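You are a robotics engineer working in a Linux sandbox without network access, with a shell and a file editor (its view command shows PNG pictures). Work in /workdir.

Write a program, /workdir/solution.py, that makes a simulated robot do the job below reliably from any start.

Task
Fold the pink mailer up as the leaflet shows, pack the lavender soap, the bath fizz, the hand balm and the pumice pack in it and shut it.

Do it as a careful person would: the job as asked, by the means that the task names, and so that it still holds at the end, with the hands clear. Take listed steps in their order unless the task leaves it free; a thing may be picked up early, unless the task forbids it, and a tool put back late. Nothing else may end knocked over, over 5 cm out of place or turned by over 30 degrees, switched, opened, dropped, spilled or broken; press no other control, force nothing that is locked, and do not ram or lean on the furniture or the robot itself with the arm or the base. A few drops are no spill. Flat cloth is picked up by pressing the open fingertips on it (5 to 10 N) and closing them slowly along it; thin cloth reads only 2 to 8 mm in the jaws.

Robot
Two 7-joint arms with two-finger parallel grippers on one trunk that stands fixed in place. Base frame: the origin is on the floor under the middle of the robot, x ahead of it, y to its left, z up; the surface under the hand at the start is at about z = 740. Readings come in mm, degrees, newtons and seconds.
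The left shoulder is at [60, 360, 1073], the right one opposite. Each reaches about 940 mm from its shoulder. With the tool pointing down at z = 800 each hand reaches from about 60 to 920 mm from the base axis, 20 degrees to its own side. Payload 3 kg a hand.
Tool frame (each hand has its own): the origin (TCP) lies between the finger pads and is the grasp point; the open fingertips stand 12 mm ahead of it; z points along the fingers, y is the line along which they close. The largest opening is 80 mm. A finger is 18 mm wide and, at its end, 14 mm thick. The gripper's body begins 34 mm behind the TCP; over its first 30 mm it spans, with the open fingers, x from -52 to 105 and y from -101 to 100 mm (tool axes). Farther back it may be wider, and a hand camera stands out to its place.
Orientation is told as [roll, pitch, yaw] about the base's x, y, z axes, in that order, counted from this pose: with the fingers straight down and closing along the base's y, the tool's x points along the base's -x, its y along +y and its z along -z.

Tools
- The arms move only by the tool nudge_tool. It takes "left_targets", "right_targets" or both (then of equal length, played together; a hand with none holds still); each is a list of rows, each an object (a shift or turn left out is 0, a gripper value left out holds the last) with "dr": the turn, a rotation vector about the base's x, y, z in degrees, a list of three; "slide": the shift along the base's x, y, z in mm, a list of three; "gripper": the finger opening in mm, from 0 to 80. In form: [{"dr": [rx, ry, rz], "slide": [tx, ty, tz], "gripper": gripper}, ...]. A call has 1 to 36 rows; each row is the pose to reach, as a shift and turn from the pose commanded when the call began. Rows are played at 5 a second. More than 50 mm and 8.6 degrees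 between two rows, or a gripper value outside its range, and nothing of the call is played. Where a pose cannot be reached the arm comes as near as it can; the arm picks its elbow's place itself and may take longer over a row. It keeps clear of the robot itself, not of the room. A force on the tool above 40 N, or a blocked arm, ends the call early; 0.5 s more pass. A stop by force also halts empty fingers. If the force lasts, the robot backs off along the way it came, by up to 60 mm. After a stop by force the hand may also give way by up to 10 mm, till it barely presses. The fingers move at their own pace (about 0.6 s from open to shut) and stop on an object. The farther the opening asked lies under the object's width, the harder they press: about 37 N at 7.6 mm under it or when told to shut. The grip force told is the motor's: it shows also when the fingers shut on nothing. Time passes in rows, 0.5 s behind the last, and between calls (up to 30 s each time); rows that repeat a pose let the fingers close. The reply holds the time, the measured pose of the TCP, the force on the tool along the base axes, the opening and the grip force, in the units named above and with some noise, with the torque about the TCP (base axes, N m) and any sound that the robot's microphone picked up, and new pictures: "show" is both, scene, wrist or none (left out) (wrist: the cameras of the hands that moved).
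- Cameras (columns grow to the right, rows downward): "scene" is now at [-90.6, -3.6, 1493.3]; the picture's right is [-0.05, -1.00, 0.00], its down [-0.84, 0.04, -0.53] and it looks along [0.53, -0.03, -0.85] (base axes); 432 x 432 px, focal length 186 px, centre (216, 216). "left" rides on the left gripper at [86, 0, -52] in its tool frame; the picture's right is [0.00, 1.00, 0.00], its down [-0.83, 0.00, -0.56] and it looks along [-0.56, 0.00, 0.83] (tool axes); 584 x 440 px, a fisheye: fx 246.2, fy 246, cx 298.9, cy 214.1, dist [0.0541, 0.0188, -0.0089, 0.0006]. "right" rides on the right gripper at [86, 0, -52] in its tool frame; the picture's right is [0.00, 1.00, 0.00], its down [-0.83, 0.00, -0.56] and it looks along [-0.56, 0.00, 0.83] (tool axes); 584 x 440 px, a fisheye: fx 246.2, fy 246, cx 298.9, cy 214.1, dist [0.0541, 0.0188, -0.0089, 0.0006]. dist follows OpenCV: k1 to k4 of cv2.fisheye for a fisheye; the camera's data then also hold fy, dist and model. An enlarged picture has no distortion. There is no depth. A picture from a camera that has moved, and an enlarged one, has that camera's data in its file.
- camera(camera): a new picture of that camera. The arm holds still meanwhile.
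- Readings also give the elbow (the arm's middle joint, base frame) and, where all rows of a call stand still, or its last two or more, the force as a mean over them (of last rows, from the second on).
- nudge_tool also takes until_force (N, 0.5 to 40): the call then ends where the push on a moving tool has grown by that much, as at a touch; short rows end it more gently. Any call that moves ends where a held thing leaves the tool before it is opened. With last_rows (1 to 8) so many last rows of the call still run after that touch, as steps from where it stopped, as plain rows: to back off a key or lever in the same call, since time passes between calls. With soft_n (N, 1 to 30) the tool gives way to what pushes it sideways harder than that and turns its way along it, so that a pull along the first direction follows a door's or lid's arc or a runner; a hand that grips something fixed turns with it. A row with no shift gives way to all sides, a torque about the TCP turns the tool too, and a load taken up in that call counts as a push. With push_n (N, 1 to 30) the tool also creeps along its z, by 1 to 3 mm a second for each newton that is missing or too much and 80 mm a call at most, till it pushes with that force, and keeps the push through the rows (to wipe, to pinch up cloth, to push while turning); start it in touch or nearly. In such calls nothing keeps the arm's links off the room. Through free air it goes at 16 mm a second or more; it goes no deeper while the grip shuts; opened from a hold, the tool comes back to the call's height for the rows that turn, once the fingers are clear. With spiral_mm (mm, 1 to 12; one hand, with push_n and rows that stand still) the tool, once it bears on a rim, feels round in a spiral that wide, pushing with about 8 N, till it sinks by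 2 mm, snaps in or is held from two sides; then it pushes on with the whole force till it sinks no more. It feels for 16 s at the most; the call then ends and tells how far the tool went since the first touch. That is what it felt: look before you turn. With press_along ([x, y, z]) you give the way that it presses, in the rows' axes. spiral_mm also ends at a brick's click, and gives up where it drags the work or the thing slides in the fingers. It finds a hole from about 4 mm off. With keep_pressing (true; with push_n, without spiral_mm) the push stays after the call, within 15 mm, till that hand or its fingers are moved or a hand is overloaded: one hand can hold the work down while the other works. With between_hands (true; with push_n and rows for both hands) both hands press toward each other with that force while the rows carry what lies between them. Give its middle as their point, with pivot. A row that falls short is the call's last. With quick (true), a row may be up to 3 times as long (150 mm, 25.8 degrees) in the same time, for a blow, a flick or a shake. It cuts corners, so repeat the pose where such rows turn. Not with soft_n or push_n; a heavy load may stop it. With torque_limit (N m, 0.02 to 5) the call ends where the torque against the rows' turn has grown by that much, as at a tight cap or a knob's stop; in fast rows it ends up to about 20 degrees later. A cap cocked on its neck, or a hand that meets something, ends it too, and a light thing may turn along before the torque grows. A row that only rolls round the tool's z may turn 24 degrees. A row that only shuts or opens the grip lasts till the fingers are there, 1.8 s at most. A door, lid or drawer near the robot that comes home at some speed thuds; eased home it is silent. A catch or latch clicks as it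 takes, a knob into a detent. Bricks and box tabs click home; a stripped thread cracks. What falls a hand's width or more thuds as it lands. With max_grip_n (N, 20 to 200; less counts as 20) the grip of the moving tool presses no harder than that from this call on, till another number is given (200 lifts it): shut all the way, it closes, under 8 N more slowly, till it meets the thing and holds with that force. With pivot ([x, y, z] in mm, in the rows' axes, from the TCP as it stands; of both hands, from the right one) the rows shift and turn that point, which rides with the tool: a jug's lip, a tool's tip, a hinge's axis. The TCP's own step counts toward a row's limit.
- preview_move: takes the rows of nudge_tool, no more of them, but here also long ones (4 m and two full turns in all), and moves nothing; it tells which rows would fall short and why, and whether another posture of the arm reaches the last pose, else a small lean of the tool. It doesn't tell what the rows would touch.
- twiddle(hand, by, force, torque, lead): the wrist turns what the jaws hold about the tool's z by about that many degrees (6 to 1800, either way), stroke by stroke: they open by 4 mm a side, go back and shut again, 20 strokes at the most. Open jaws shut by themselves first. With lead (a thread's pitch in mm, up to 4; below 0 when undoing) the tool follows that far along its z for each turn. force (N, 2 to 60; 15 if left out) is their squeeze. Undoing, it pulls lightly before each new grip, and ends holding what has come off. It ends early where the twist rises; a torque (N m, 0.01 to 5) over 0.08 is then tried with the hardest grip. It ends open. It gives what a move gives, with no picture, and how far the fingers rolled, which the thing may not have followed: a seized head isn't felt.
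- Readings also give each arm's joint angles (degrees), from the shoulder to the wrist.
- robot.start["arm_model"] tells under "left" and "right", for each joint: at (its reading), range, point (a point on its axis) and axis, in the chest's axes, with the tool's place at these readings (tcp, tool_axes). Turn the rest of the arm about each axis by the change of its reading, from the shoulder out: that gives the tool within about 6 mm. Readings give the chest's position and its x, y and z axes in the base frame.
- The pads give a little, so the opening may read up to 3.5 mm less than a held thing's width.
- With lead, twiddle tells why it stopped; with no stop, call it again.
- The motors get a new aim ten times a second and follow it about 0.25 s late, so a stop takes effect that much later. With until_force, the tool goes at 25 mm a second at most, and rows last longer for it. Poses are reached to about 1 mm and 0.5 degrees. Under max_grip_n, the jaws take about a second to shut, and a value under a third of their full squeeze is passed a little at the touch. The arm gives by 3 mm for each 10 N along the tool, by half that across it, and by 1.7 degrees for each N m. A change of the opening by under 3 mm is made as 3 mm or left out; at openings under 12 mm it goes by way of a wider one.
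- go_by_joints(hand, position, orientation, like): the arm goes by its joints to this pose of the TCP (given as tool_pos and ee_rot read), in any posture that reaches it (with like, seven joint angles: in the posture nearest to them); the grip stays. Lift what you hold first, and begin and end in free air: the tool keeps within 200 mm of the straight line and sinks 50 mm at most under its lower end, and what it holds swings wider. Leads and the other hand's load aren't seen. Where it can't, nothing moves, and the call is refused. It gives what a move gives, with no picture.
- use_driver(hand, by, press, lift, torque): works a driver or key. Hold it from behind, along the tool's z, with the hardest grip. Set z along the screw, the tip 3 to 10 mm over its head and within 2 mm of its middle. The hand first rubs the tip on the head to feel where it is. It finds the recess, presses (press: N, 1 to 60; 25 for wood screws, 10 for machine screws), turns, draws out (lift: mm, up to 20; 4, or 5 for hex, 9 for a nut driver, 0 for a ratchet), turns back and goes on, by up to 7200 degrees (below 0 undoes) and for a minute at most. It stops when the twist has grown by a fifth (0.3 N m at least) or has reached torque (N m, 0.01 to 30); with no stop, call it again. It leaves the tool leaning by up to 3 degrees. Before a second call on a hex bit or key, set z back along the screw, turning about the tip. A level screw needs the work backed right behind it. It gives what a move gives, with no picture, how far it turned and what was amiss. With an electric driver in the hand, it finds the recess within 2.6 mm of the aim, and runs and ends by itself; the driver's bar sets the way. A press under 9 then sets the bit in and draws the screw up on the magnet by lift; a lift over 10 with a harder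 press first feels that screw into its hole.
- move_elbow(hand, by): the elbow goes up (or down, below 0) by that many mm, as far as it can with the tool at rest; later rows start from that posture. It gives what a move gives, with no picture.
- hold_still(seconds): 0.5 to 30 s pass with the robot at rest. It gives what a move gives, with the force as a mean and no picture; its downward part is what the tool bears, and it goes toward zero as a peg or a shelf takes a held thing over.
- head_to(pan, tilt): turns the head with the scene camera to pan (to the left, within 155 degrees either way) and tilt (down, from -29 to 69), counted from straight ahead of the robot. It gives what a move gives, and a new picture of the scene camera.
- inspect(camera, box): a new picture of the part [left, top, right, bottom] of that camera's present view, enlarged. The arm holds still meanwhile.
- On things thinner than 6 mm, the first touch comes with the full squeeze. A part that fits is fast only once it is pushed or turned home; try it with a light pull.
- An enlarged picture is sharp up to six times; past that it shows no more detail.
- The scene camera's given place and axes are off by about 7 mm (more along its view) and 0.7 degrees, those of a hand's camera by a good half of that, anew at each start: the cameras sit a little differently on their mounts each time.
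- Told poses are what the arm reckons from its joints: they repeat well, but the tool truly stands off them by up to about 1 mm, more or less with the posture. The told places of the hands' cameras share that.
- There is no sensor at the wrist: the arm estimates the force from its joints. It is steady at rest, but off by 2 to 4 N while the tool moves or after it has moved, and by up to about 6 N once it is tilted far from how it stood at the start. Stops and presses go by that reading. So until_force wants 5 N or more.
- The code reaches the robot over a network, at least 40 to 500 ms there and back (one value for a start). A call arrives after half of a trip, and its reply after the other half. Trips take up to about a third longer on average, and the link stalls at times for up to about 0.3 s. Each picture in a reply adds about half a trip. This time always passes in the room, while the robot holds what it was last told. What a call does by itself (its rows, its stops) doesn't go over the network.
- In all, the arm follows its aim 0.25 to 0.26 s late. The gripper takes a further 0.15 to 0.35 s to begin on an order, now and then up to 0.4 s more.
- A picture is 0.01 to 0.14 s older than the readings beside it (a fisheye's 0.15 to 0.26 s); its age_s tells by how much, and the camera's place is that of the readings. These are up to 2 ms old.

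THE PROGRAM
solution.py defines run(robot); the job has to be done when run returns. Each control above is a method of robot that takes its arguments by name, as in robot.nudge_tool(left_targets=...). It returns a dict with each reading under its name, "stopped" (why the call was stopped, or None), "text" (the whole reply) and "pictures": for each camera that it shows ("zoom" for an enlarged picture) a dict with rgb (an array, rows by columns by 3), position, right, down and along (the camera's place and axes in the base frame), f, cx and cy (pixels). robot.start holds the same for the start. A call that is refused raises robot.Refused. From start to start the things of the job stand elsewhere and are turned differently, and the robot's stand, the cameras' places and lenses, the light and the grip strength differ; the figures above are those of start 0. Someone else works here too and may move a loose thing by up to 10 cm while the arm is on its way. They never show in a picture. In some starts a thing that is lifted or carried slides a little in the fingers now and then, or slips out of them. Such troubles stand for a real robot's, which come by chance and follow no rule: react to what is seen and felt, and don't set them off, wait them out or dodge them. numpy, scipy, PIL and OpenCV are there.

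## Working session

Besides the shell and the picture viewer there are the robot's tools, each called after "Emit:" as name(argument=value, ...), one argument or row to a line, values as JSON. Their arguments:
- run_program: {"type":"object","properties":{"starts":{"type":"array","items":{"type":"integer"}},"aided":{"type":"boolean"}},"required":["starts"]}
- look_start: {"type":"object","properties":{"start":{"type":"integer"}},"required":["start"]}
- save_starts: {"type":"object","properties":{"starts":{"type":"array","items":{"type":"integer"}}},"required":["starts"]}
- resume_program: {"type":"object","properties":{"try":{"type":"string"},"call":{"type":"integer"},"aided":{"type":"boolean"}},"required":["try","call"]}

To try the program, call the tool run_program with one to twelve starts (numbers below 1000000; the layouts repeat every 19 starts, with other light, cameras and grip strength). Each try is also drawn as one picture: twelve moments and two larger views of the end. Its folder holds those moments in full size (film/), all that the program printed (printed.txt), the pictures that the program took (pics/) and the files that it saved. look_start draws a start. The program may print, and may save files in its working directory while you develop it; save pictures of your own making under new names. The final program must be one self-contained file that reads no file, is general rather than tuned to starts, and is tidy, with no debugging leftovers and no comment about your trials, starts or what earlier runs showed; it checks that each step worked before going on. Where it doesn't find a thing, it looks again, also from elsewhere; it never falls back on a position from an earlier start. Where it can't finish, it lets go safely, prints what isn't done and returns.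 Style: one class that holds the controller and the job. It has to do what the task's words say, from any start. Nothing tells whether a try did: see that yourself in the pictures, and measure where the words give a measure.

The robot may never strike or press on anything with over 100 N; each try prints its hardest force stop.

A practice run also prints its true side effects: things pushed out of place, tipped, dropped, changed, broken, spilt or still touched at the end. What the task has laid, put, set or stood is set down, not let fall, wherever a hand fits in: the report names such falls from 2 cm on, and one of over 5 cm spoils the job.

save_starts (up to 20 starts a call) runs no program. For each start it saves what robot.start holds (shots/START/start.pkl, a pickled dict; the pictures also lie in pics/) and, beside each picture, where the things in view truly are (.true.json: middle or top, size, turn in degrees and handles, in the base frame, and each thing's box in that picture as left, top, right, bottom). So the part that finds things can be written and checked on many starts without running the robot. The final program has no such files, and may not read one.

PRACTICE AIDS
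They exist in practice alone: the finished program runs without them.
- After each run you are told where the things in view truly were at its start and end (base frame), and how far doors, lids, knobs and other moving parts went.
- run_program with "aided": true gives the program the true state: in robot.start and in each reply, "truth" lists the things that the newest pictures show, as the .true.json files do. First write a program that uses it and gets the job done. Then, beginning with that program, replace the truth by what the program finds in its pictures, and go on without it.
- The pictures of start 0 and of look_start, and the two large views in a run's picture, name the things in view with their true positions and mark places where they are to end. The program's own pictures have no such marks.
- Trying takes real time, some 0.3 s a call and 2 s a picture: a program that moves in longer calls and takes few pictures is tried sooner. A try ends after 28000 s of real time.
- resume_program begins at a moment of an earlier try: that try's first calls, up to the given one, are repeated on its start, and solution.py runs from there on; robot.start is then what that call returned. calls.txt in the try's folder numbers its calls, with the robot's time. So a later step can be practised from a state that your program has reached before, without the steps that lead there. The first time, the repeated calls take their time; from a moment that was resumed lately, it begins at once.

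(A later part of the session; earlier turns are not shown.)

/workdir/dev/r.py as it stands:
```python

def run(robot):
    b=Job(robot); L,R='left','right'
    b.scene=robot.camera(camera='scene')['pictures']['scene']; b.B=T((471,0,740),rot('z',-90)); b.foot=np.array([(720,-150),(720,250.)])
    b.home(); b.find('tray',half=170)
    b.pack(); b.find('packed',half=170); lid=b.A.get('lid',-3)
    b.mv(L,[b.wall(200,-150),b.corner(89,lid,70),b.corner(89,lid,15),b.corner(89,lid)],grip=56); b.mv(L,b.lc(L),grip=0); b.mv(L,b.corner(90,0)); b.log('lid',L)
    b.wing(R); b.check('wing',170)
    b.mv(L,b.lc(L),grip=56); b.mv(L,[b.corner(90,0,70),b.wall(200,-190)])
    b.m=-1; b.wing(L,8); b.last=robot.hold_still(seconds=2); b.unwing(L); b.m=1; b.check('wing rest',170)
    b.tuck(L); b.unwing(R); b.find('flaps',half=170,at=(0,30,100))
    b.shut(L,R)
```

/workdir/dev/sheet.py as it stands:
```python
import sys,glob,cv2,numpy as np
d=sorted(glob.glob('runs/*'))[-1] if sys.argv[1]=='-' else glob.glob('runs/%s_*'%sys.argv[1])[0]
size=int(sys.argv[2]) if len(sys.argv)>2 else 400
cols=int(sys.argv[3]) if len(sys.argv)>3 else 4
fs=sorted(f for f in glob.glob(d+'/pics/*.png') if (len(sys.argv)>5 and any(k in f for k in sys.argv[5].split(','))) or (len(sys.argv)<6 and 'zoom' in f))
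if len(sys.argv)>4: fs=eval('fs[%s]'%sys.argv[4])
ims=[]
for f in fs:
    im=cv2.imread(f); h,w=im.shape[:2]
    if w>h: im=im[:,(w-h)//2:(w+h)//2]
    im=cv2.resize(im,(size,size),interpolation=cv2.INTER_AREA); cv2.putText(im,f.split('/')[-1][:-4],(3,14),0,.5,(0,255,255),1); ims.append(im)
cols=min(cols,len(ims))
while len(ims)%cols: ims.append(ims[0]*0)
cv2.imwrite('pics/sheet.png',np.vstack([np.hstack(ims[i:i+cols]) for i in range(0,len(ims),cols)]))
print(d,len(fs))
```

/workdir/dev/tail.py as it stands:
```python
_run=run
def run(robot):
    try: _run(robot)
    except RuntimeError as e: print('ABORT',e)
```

Emit:
resume_program(
  try="054_start11",
  call=144,
  aided=true,
)

```text
start 11: the program ran to its end; ended at 483 s after 89 calls; force stops 0; side effects: none; picture: runs/056_start11/film.png
truly, at the start (base frame, mm): pink mailer middle [482.0, -4.0, 741.0], turned -88.0 degrees; lavender soap middle [384.0, 219.0, 749.0], turned 143.0 degrees; pink mailer inside top [486.0, -4.0, 743.0], turned -88.0 degrees; bath fizz middle [403.0, 371.0, 749.0], turned -88.0 degrees; hand balm middle [430.0, -338.0, 749.0], turned -157.0 degrees; pumice pack middle [571.0, -418.0, 749.0], turned -167.0 degrees; pink mailer right inner wall middle [488.0, -195.0, 741.0], turned to -0.0 degrees (shut 90.0, open 0.0); pink mailer right wall top middle [487.0, -164.0, 741.0], turned to -0.0 degrees (shut 90.0, open 0.0); pink mailer right outer wall middle [486.0, -132.0, 741.0], turned to -0.0 degrees (shut 90.0, open 0.0); pink mailer left inner wall middle [476.0, 187.0, 741.0], turned to -0.0 degrees (shut 90.0, open 0.0); pink mailer left wall top middle [477.0, 156.0, 741.0], turned to -0.0 degrees (shut 90.0, open 0.0); pink mailer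 right back ear middle [565.0, -119.0, 741.0], turned to 0.0 degrees (shut 90.0, open 0.0); pink mailer right front ear middle [407.0, -124.0, 741.0], turned to -0.0 degrees (shut 90.0, open 0.0); pink mailer left back ear middle [558.0, 116.0, 741.0], turned to 0.0 degrees (shut 90.0, open 0.0); pink mailer left outer wall middle [478.0, 123.0, 741.0], turned to -0.0 degrees (shut 90.0, open 0.0); pink mailer left lid wing middle [639.0, 109.0, 741.0], turned to 0.0 degrees (shut 90.0, open 0.0)
truly, at the end (base frame, mm): pink mailer middle [430.0, 8.0, 741.0], turned -98.0 degrees; pink mailer inside top [434.0, 8.0, 743.0], turned -98.0 degrees; bath fizz middle [417.0, -24.0, 752.0], turned -9.0 degrees; pumice pack middle [416.0, -25.0, 770.0], turned 171.0 degrees; pink mailer back wall middle [481.0, 1.0, 771.0], turned to 90.8 degrees (shut 90.0, open 0.0); pink mailer lid middle [483.0, 1.0, 849.0], turned to -3.3 degrees (shut 90.0, open 0.0); pink mailer tuck flap middle [466.0, 3.0, 916.0], turned to 50.8 degrees (shut 90.0, open 0.0); pink mailer left lid wing middle [474.0, 86.0, 851.0], turned to 100.2 degrees (shut 90.0, open 0.0); pink mailer front wall middle [379.0, 15.0, 770.0], turned to 89.5 degrees (shut 90.0, open 0.0); pink mailer left wall top middle [443.0, 102.0, 799.0], turned to 90.5 degrees (shut 90.0, open 0.0); pink mailer right lid wing middle [451.0, -78.0, 851.0], turned to 103.3 degrees (shut 90.0, open 0.0); pink mailer left inner wall middle [443.0, 99.0, 771.0], turned to 88.8 degrees (shut 90.0, open 0.0); pink mailer right wall top middle [417.0, -86.0, 800.0], turned to 90.0 degrees (shut 90.0, open 0.0); pink mailer left outer wall middle [444.0, 106.0, 771.0], turned to 89.5 degrees (shut 90.0, open 0.0); pink mailer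 left back ear middle [472.0, 98.0, 769.0], turned to 89.4 degrees (shut 90.0, open 0.0); pink mailer right inner wall middle [418.0, -82.0, 771.0], turned to 89.3 degrees (shut 90.0, open 0.0)
truly, parts that move: pink mailer right inner wall turns from 90 (shut) to 0 (open) degrees: -0 at the start, -0 to 89.3 on the way, 89.3 at the end; pink mailer right wall top turns from 90 (shut) to 0 (open) degrees: -0 at the start, -0 to 90.2 on the way, 90 at the end; pink mailer right outer wall turns from 90 (shut) to 0 (open) degrees: -0 at the start, -0 to 89.5 on the way, 89.5 at the end; pink mailer left inner wall turns from 90 (shut) to 0 (open) degrees: -0 at the start, -0 to 109 on the way, 88.8 at the end; pink mailer left wall top turns from 90 (shut) to 0 (open) degrees: -0 at the start, -0 to 99.1 on the way, 90.5 at the end; pink mailer right back ear turns from 90 (shut) to 0 (open) degrees: 0 at the start, 0 to 89.4 on the way, 89.4 at the end; pink mailer right front ear turns from 90 (shut) to 0 (open) degrees: -0 at the start, -0 to 89.4 on the way, 89.4 at the end; pink mailer left back ear turns from 90 (shut) to 0 (open) degrees: 0 at the start, -1 to 145.4 on the way, 89.4 at the end
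 lwt=90.7 rwt=90.2
wing r tip [ 58  40 109] F [ 1 -1  0] w32 box [0 1 2] 0 bw=90 liw=88.7 lwt=90.6 riw=89.1 rlw=142 row=90 rwt=90.1
wing r tip [ 58  50 108] F [-2 -4  0] w7 box [0 1 2] 0 bw=90 liw=88.7 lwt=90.6 riw=89.2 rlw=172 row=90 rwt=90.1
# wing t=428 [470.0, 1.0, 742.0] -90.0 0 bw=90 liw=89 lwt=91 riw=89 rlw=172 row=90 rwt=90
wing l tip [ 60  41 108] F [ 4 -3  1] w31 box [-3 15  2] -9 liw=88.8 llw=172 low=90 lwt=90.5 riw=89.2 rlw=172 row=90 rwt=90.0
wing l tip [ 58  47 108] F [-1 -2  1] w8 box [-4 12  2] -8 liw=88.8 llw=171 low=90 lwt=90.5 riw=89.2 rlw=172 row=90 rwt=90.0
unwing l tip [191  41 190] F [-3  1  1] w32 box [-4  8  2] -6 bw=91 fw=90 llw=100 lwt=90.5 riw=89.3 rlw=172 row=90 rwt=90.0
# wing rest t=447 [477.0, 5.0, 742.0] -96.0 0 bw=91 fw=90 llw=100 lwt=90 rfe=89 riw=89 rlw=172 row=90 rwt=90
tuck l tip [-10   3 148] F [2 1 6] w0 box [-1  3  1] -1 bw=91 llw=100 lwt=90.5 rfe=89 riw=89.3 rlw=172 row=90 rwt=90.0 tf=108
tuck rest l tip [-11  25 240] F [-1  0  1] w0 box [-3  5  2] -3 bw=90 fw=90 llw=100 rfe=89 riw=89.3 rlw=172 row=90 rwt=90.0 tf=54
unwing r tip [190  41 190] F [-1  0 -1] w32 box [-3  5  1] -3 bw=90 lid=-3 llw=100 lwt=90.5 rfe=89 riw=89.3 rlw=104 row=90 rwt=90.0 tf=54
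# flaps t=460 [474.0, 4.0, 741.0] -93.0 0 bw=90 lid=-3 llw=100 lwt=90 rfe=89 riw=89 rlw=104 row=90 rwt=90 tf=54
# ready t=468 [474.0, 4.0, 741.0] -93.0 0 bw=90 fw=90 lfe=89 lid=-3 llw=100 lwt=90 riw=89 rlw=104 row=90 rwt=90 tf=54
# pushed t=472 [434.0, 7.0, 741.0] -98.0 0 bw=91 fw=90 liw=89 llw=100 lwt=90 riw=89 rlw=103 row=90 rwt=90 tf=54
bend l tip [-15 -51  93] F [2 0 1] w0 box [ -2 -41   2] -5 bw=91 fw=90 liw=88.8 llw=100 low=90 lwt=90.5 riw=89.3 rlw=103 rwt=90.0 tf=54
bend l tip [-15 -45  84] F [1 1 2] w0 box [ -2 -41   1] -5 bw=91 fw=90 liw=88.8 llw=100 low=90 lwt=90.5 riw=89.3 rlw=103 rwt=90.0 tf=54
# bent t=477 [433.0, 8.0, 741.0] -98.0 0 bw=91 fw=90 liw=89 llw=100 low=90 lwt=90 riw=89 rlw=103 rwt=90 tf=54
in l tip [-15 -50  68] F [2 0 2] w0 box [ -2 -41   1] -5 bw=91 fw=90 liw=88.8 llw=100 low=90 lwt=90.5 riw=89.3 rlw=103 rwt=90.0 tf=54
  note: left hand out of reach, approached as far as the arm can: row 4 (row 4: the arm would meet the other arm; short by 11.0 mm and 0.0 degrees)
 left [420.6, 22.1, 862.2] [0.0, -24.9, -2.9] err [0. 0. 0.] F [0.1, -1.2, 1.6] w 0.0
 right [534.9, -24.0, 774.5] [0.0, 0.0, 177.0] err [0. 0. 0.] F [-1.0, 0.4, 1.1] w 79.8
[115.8, 30.0, -58.7, 146.3, 42.9, 5.6, 18.5] [157.3, -61.9, -119.8, 113.0, -71.1, 54.0, -100.4]
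ABORT short
```

```bash
cd /workdir; cat runs/056_start11/printed.txt; python3 dev/sheet.py - 400 4 : zoom
```

```text
tidied left [-117.7, 48.2, 126.2, 150.6, -40.1, 68.6, 37.0] [4.5, -28.8, 0.2, 153.4, -0.2, 55.3, 4.6] 5.3 s [0.1 0.  0.3]
tidied right [-121.1, 45.3, 128.9, 151.0, -37.1, 66.4, 34.4] [4.4, -28.6, 0.2, 153.2, -0.1, 55.6, 4.7] 5.2 s [ 0.  -0.5  0.2]
# tray t=336 [469.0, 1.0, 741.0] -90.0 0 lfe=89 liw=89 low=90 lwt=91 rbe=89 rfe=89 riw=89 row=90 rwt=90
packed lavender soap 44 l tip [-34  -4  16] F [0 0 0] w50 box [0 0 1] 0 bw=90 fw=89 lid=-3 liw=88.6 low=90 lwt=90.7 riw=89.1 row=90 rwt=90.2
# packed one t=352 [469.0, 1.0, 741.0] -90.0 0 bw=90 fw=89 lid=-3 liw=89 low=90 lwt=91 riw=89 rwt=90
packed bath fizz 39 l tip [34 -5 16] F [ 1 -1  1] w46 box [0 0 1] 0 bw=90 fw=89 lid=-3 liw=88.6 low=90 rbe=89 riw=89.1 row=90 rwt=90.2
# packed one t=369 [469.0, 1.0, 741.0] -90.0 0 bw=90 fw=89 lid=-3 liw=89 low=90 lwt=91 riw=89 rwt=90
packed hand balm 29 r tip [-34  -4  29] F [1 0 2] w36 box [0 0 1] 0 bw=90 fw=89 lid=-3 liw=88.6 low=90 lwt=90.7 riw=89.1 row=90 rwt=90.2
# packed one t=388 [469.0, 1.0, 741.0] -90.0 0 bw=90 fw=89 lid=-3 lwt=91 rbe=89 riw=89 row=90 rwt=90
packed pumice pack 35 r tip [35 -4 29] F [-1  2  0] w42 box [0 0 1] 0 bw=90 fw=89 lid=-3 liw=88.6 lwt=90.7 rbe=89 riw=89.1 row=90 rwt=90.2
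# packed one t=405 [469.0, 1.0, 741.0] -90.0 0 bw=90 fw=89 lid=-3 lwt=91 rbe=89 riw=89 row=90 rwt=90
# packed t=408 [469.0, 1.0, 741.0] -90.0 0 lbe=89 lid=-3 liw=89 low=90 lwt=91 riw=89 row=90 rwt=90
lid l tip [-72  52 145] F [2 1 1] w3 box [1 0 2] 0 bw=90 fw=89 liw=88.6 low=90 lwt=90.7 rwt=90.2
wing r tip [ 58  40 109] F [ 1 -1  0] w32 box [0 1 2] 0 bw=90 liw=88.7 lwt=90.6 riw=89.1 rlw=142 row=90 rwt=90.1
wing r tip [ 58  50 108] F [-2 -4  0] w7 box [0 1 2] 0 bw=90 liw=88.7 lwt=90.6 riw=89.2 rlw=172 row=90 rwt=90.1
# wing t=428 [470.0, 1.0, 742.0] -90.0 0 bw=90 liw=89 lwt=91 riw=89 rlw=172 row=90 rwt=90
wing l tip [ 60  41 108] F [ 4 -3  1] w31 box [-3 15  2] -9 liw=88.8 llw=172 low=90 lwt=90.5 riw=89.2 rlw=172 row=90 rwt=90.0
wing l tip [ 58  47 108] F [-1 -2  1] w8 box [-4 12  2] -8 liw=88.8 llw=171 low=90 lwt=90.5 riw=89.2 rlw=172 row=90 rwt=90.0
unwing l tip [191  41 190] F [-3  1  1] w32 box [-4  8  2] -6 bw=91 fw=90 llw=100 lwt=90.5 riw=89.3 rlw=172 row=90 rwt=90.0
# wing rest t=447 [477.0, 5.0, 742.0] -96.0 0 bw=91 fw=90 llw=100 lwt=90 rfe=89 riw=89 rlw=172 row=90 rwt=90
tuck l tip [-10   3 148] F [2 1 6] w0 box [-1  3  1] -1 bw=91 llw=100 lwt=90.5 rfe=89 riw=89.3 rlw=172 row=90 rwt=90.0 tf=108
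tuck rest l tip [-11  25 240] F [-1  0  1] w0 box [-3  5  2] -3 bw=90 fw=90 llw=100 rfe=89 riw=89.3 rlw=172 row=90 rwt=90.0 tf=54
unwing r tip [190  41 190] F [-1  0 -1] w32 box [-3  5  1] -3 bw=90 lid=-3 llw=100 lwt=90.5 rfe=89 riw=89.3 rlw=104 row=90 rwt=90.0 tf=54
# flaps t=460 [474.0, 4.0, 741.0] -93.0 0 bw=90 lid=-3 llw=100 lwt=90 rfe=89 riw=89 rlw=104 row=90 rwt=90 tf=54
# ready t=468 [474.0, 4.0, 741.0] -93.0 0 bw=90 fw=90 lfe=89 lid=-3 llw=100 lwt=90 riw=89 rlw=104 row=90 rwt=90 tf=54
# pushed t=472 [434.0, 7.0, 741.0] -98.0 0 bw=91 fw=90 liw=89 llw=100 lwt=90 riw=89 rlw=103 row=90 rwt=90 tf=54
bend l tip [-15 -51  93] F [2 0 1] w0 box [ -2 -41   2] -5 bw=91 fw=90 liw=88.8 llw=100 low=90 lwt=90.5 riw=89.3 rlw=103 rwt=90.0 tf=54
bend l tip [-15 -45  84] F [1 1 2] w0 box [ -2 -41   1] -5 bw=91 fw=90 liw=88.8 llw=100 low=90 lwt=90.5 riw=89.3 rlw=103 rwt=90.0 tf=54
# bent t=477 [433.0, 8.0, 741.0] -98.0 0 bw=91 fw=90 liw=89 llw=100 low=90 lwt=90 riw=89 rlw=103 rwt=90 tf=54
in l tip [-15 -50  68] F [2 0 2] w0 box [ -2 -41   1] -5 bw=91 fw=90 liw=88.8 llw=100 low=90 lwt=90.5 riw=89.3 rlw=103 rwt=90.0 tf=54
  note: left hand out of reach, approached as far as the arm can: row 4 (row 4: the arm would meet the other arm; short by 11.0 mm and 0.0 degrees)
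 left [420.6, 22.1, 862.2] [0.0, -24.9, -2.9] err [0. 0. 0.] F [0.1, -1.2, 1.6] w 0.0
 right [534.9, -24.0, 774.5] [0.0, 0.0, 177.0] err [0. 0. 0.] F [-1.0, 0.4, 1.1] w 79.8
[115.8, 30.0, -58.7, 146.3, 42.9, 5.6, 18.5] [157.3, -61.9, -119.8, 113.0, -71.1, 54.0, -100.4]
ABORT short
runs/056_start11 12
```

View /workdir/pics/sheet.png

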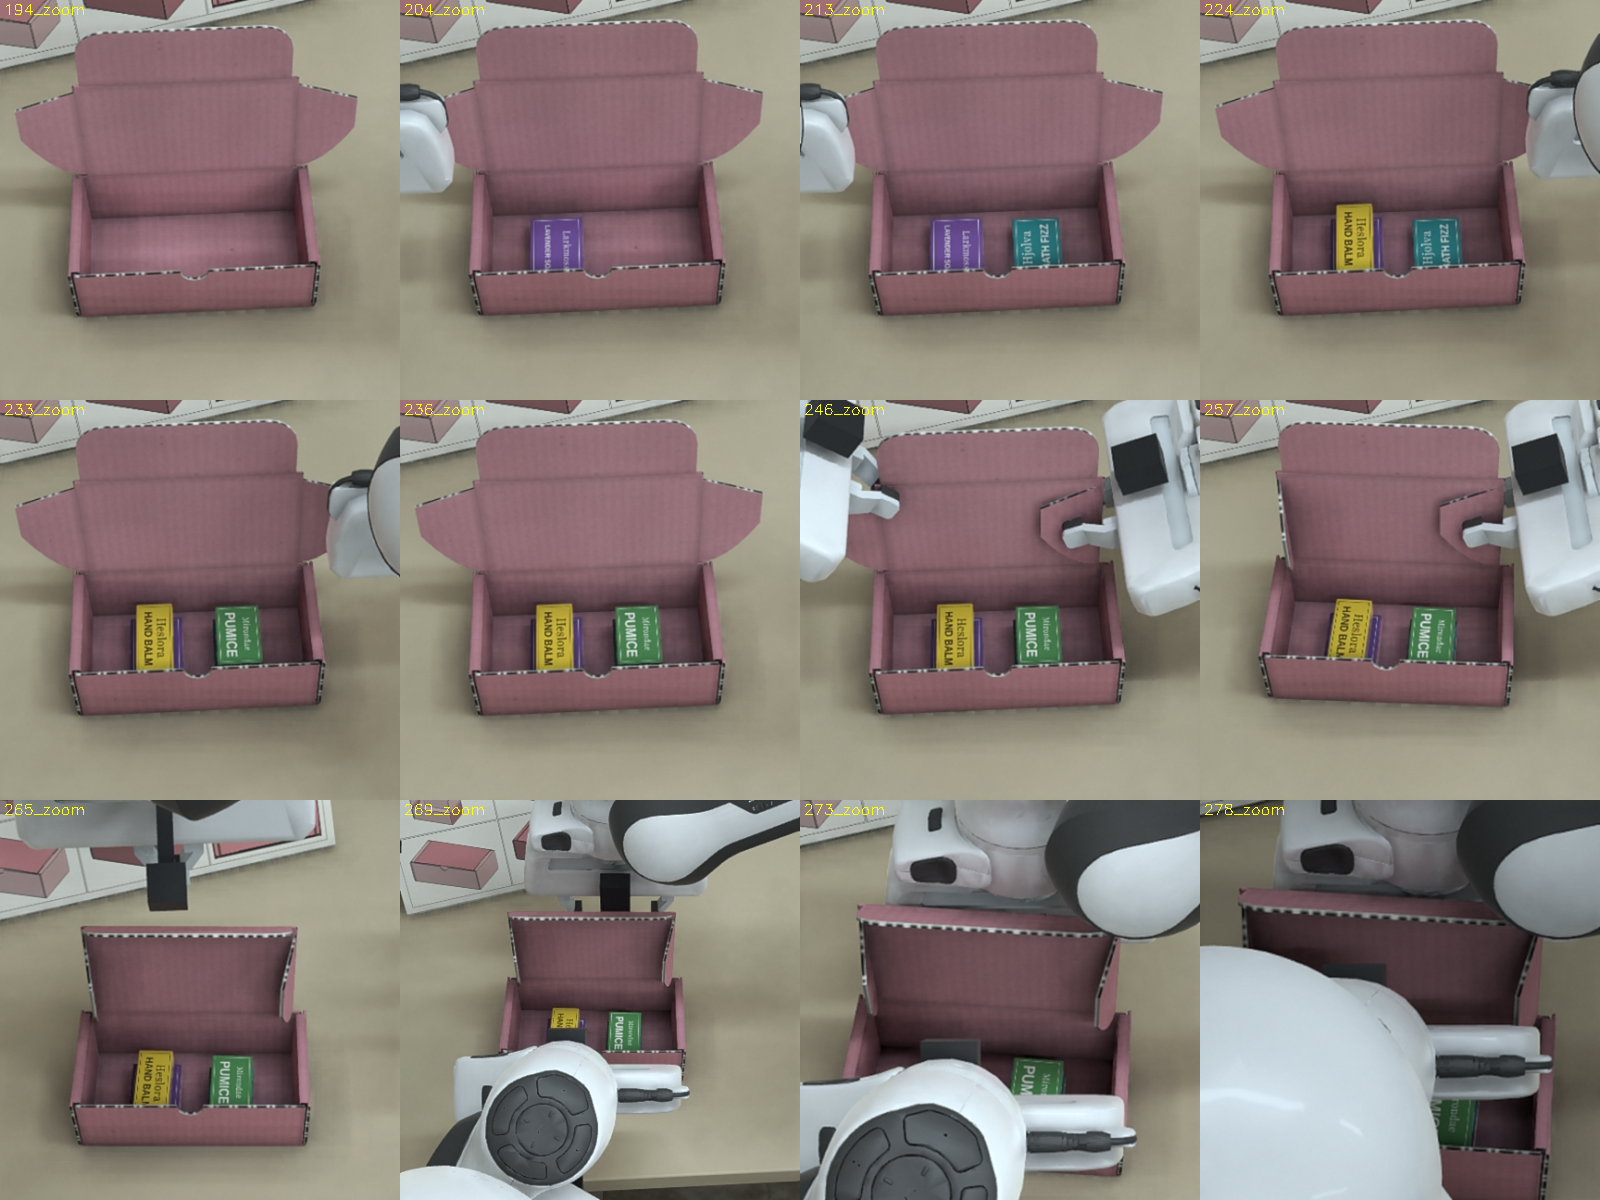

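```bash
cd /workdir; ls; wc -l dev/*.py; cat mk.sh; cat dev/lib0.py
```

```text
__pycache__
dev
mk.sh
pics
runs
shots
solution.py
start0
survey.py
   14 dev/arm.py
   23 dev/col.py
   25 dev/e1.py
   20 dev/e2.py
   24 dev/e3.py
   38 dev/e4.py
   24 dev/e5.py
   31 dev/e6.py
   22 dev/e7.py
    5 dev/e8.py
  260 dev/job.py
  194 dev/job_053.py
  117 dev/lib0.py
   35 dev/mock.py
   12 dev/r.py
   17 dev/r_053.py
   15 dev/sheet.py
    4 dev/tail.py
   13 dev/top.py
   18 dev/v1.py
   15 dev/v2.py
   22 dev/v3.py
  948 total
cat dev/lib0.py dev/job.py dev/r.py dev/tail.py > solution.py; python3 -m py_compile solution.py
import numpy as np, cv2, json, pickle
from scipy.spatial.transform import Rotation as Rot
R0=np.diag([-1.,1.,-1.])
def rot(axis,deg):
    a=np.array({'x':(1,0,0),'y':(0,1,0),'z':(0,0,1)}[axis] if isinstance(axis,str) else axis,float)
    return Rot.from_rotvec(a/np.linalg.norm(a)*np.radians(deg)).as_matrix()
def rpy(r,p,y): return Rot.from_euler('xyz',[r,p,y],degrees=True).as_matrix()@R0
def T(p=(0,0,0),R=None):
    M=np.eye(4); M[:3,3]=p
    if R is not None: M[:3,:3]=R
    return M
def rv(R): return Rot.from_matrix(R).as_rotvec(degrees=True)
def split(R,h):
    d=R[:,2]; ax=np.cross([0,0,-1.],d); n=np.linalg.norm(ax)
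    lean=ax/n*np.arctan2(n,-d[2]) if n>1e-9 else np.zeros(3)
    Q=Rot.from_rotvec(-lean).as_matrix()@R@R0
    mid=-85 if h=='left' else 85
    return lean,(np.degrees(np.arctan2(Q[1,0],Q[0,0]))-mid+180)%360-180+mid
def blend(A,B,t,h):
    (la,ya),(lb,yb)=split(A[:3,:3],h),split(B[:3,:3],h)
    return T(A[:3,3]+(B[:3,3]-A[:3,3])*t,Rot.from_rotvec(la+(lb-la)*t).as_matrix()@rot('z',ya+(yb-ya)*t)@R0)
def turn(A,B,h):
    R=[blend(A,B,t,h)[:3,:3] for t in np.linspace(0,1,9)]
    return 8*max(np.linalg.norm(rv(b@a.T)) for a,b in zip(R,R[1:]))
KNOWN=('time','left_','right_','chest','head pan','left joints allow','right joints allow','stops so far')
class Base:
    strict=True
    def __init__(s,robot):
        s.robot=robot; s.last=robot.start; s.clicks=0
        s.cmd={h:s.pose(h) for h in ('left','right')}
    def pose(s,h): return T(s.last[h+'_tool_pos'],rpy(*s.last[h+'_ee_rot']))
    def force(s,h): return np.array(s.last[h+'_wrist_force'])
    def play(s,paths,grip=None,mm=45,deg=8,**kw):
        """paths: {hand:[poses]} equal lengths."""
        grip=dict(grip or {}); grips={h:[] for h in paths}
        rows={h:[] for h in paths}; prev={h:s.cmd[h] for h in paths}
        for k in range(len(next(iter(paths.values())))):
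            n=1
            for h in paths:
                if isinstance(paths[h][k],tuple): paths[h][k],grip[h]=paths[h][k]
                A,B=prev[h],paths[h][k]
                n=max(n,int(np.ceil(np.linalg.norm(A[:3,3]-B[:3,3])/mm-1e-6)),int(np.ceil(turn(A,B,h)/deg-1e-6)))
            for h in paths:
                rows[h]+=[blend(prev[h],paths[h][k],(i+1)/n,h) for i in range(n)]; prev[h]=paths[h][k]; grips[h]+=[grip.get(h)]*n
        N=len(next(iter(rows.values())))
        for a in range(0,N,36):
            args={}
            for h in rows:
                C=s.cmd[h]
                args[h+'_targets']=[dict(slide=(P[:3,3]-C[:3,3]).round(3).tolist(),dr=rv(P[:3,:3]@C[:3,:3].T).round(3).tolist(),**({} if g is None else {'gripper':float(g)})) for P,g in zip(rows[h][a:a+36],grips[h][a:a+36])]
            s.last=s.robot.nudge_tool(**args,**kw)
            s.clicks+=s.last['text'].count('click')
            note=[l for l in s.last['text'].split('\n') if not l.startswith(KNOWN)]
            if [l for l in note if 'as was asked' not in l]: print('  note:',' | '.join(l for l in note if 'as was asked' not in l)[:300])
            if s.last['stopped'] or any('commanded pose' in l or 'out of reach' in l for l in note):
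                for h in s.cmd: s.cmd[h]=s.pose(h)
                if 'until_force' not in kw and s.strict and 'left the tool' not in s.last['text']: s.rep(); print(s.last['left_joint angles'],s.last['right_joint angles']); raise RuntimeError('short')
                return False
            for h in rows: s.cmd[h]=rows[h][a:a+36][-1]
        return True
    def go(s,h,P,grip=None,**kw):
        return s.play({h:P if isinstance(P,list) else [P]},{h:grip} if grip is not None else None,**kw)
    def rep(s,tag=''):
        for h in s.cmd:
            print(tag,h,s.last[h+'_tool_pos'],s.last[h+'_ee_rot'],'err',(s.pose(h)[:3,3]-s.cmd[h][:3,3]).round(1),'F',s.last[h+'_wrist_force'],'w',s.last[h+'_width'])
    def truth(s,r=None):
        return {t['name'].replace('pink mailer ',''):t for t in (r or s.last).get('truth',[])}
    def angles(s,r=None):
        t=s.truth(r)
        return {''.join(w[0] for w in n.split()) if ' ' in n else n:v['now'] for n,v in t.items() if 'now' in v}
def project(pic,P):
    P=np.asarray(P,float)-pic['position']
    x,y,z=P@np.array(pic['right']),P@np.array(pic['down']),P@np.array(pic['along'])
    if pic.get('model')=='fisheye':
        r=np.hypot(x,y)+1e-9; th=np.arctan2(r,z); k=pic['dist']
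        d=th*(1+k[0]*th**2+k[1]*th**4+k[2]*th**6+k[3]*th**8)
        return np.stack([pic['cx']+pic['f']*d*x/r,pic['cy']+pic['fy']*d*y/r],-1)
    z=np.where(z>1,z,1e-3)
    return np.stack([pic['cx']+pic['f']*x/z,pic['cy']+pic['f']*y/z],-1)
def unit(v): v=np.array(v,float); return v/np.linalg.norm(v)
def hand(tip,d=(0,0,-1),cam=(0,-1,0),off=(0,0,12)):
    z=unit(d); x=unit(np.array(cam,float)-z*(z@np.array(cam,float))); R=np.column_stack([x,np.cross(z,x),z])
    return T(np.array(tip,float)-R@np.array(off,float),R)
def sd(a): return np.sin(np.radians(a))
def cd(a): return np.cos(np.radians(a))
class Dev(Base):
    def frame(s,r=None):
        t=s.truth(r); m=t['pink mailer']; A=[(0,0)]; Q=[m['centre'][:2]]
        for n,p in {'back wall':(0,51.6),'front wall':(0,-51.6),'left outer wall':(-98.3,0),'right outer wall':(98.3,0)}.items():
            if n in t: A.append(p); Q.append(t[n]['pivot'][:2])
        for n,p,par in (('left wall top',(-156.3,0),'left outer wall'),('right wall top',(156.3,0),'right outer wall'),('left inner wall',(-163,0),'left wall top'),('right inner wall',(163,0),'right wall top'),('lid',(0,109.4),0),('tuck flap',(0,209.1),0),('left lid wing',(-86.9,157.8),0),('right lid wing',(86.9,157.8),0),('left back ear',(-94.9,81.3),0),('right back ear',(94.9,81.3),0),('left front ear',(-94.9,-81.3),0),('right front ear',(94.9,-81.3),0)):
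            if n in t and t[n]['pivot'][2]<743: A.append(p); Q.append(t[n]['pivot'][:2])
        A,Q=np.array(A,float),np.array(Q); a0,b0=A.mean(0),Q.mean(0); H=(A-a0).T@(Q-b0)
        a=np.degrees(np.arctan2(H[0,1]-H[1,0],H[0,0]+H[1,1])) if np.abs(A).max()>90 else m['yaw']
        R=rot('z',a); s.B=T([*(b0-R[:2,:2]@a0),740],R); return s.B
    def see(s,tag='',cam='scene',zoom=0,at=(0,0,30)):
        r=s.robot.camera(camera=cam); t=s.truth(r); m=t.get('pink mailer',{})
        s.A=s.angles(r); s.seen=r
        print(tag,'t=%.0f'%s.last['time'],m.get('centre'),m.get('yaw'),m.get('tilt'),' '.join('%s=%.0f'%kv for kv in sorted(s.A.items()) if abs(kv[1])>.5))
        if zoom:
            c=(s.B@[*at,1])[:3]; pic=r['pictures'][cam]; uv=project(pic,c); k=np.linalg.norm(project(pic,c+zoom*np.array(pic['right']))-uv)
            s.robot.inspect(camera=cam,box=[int(uv[0]-k),int(uv[1]-k),int(uv[0]+k),int(uv[1]+k)])
    def loc(s,h): return np.linalg.inv(s.B)@s.pose(h)
    def st(s,tag,h):
        L=s.loc(h); print(tag,h,'tip',(L@[0,0,12,1])[:3].round(1),'F',(s.B[:3,:3].T@s.force(h)).round(1),'w',s.last[h+'_width'],' '.join('%s=%.0f'%kv for kv in sorted(s.angles().items()) if abs(kv[1])>.5))
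    def tip(s,h,off=(0,0,12)): return (s.loc(h)@[*off,1])[:3]
    def lc(s,h): return np.linalg.inv(s.B)@s.cmd[h]
    def sh(s,h,d,grip=None,**kw): return s.mv(h,T(d)@s.lc(h),grip,**kw)
    def press(s,h,n=4,down=20):
        s.sh(h,(0,0,-down),until_force=6,mm=1.5); z=s.tip(h)[2]
        if n: s.sh(h,(0,0,-n))
        return z
    def mv(s,h,P,grip=None,**kw):
        return s.go(h,[s.B@p for p in P] if isinstance(P,list) else s.B@P,grip,**kw)
    def free(s,up=25):
        s.play({h:[T((0,0,up))@s.cmd[h]] for h in s.cmd})
        for h in s.cmd: s.cmd[h]=s.pose(h)
```

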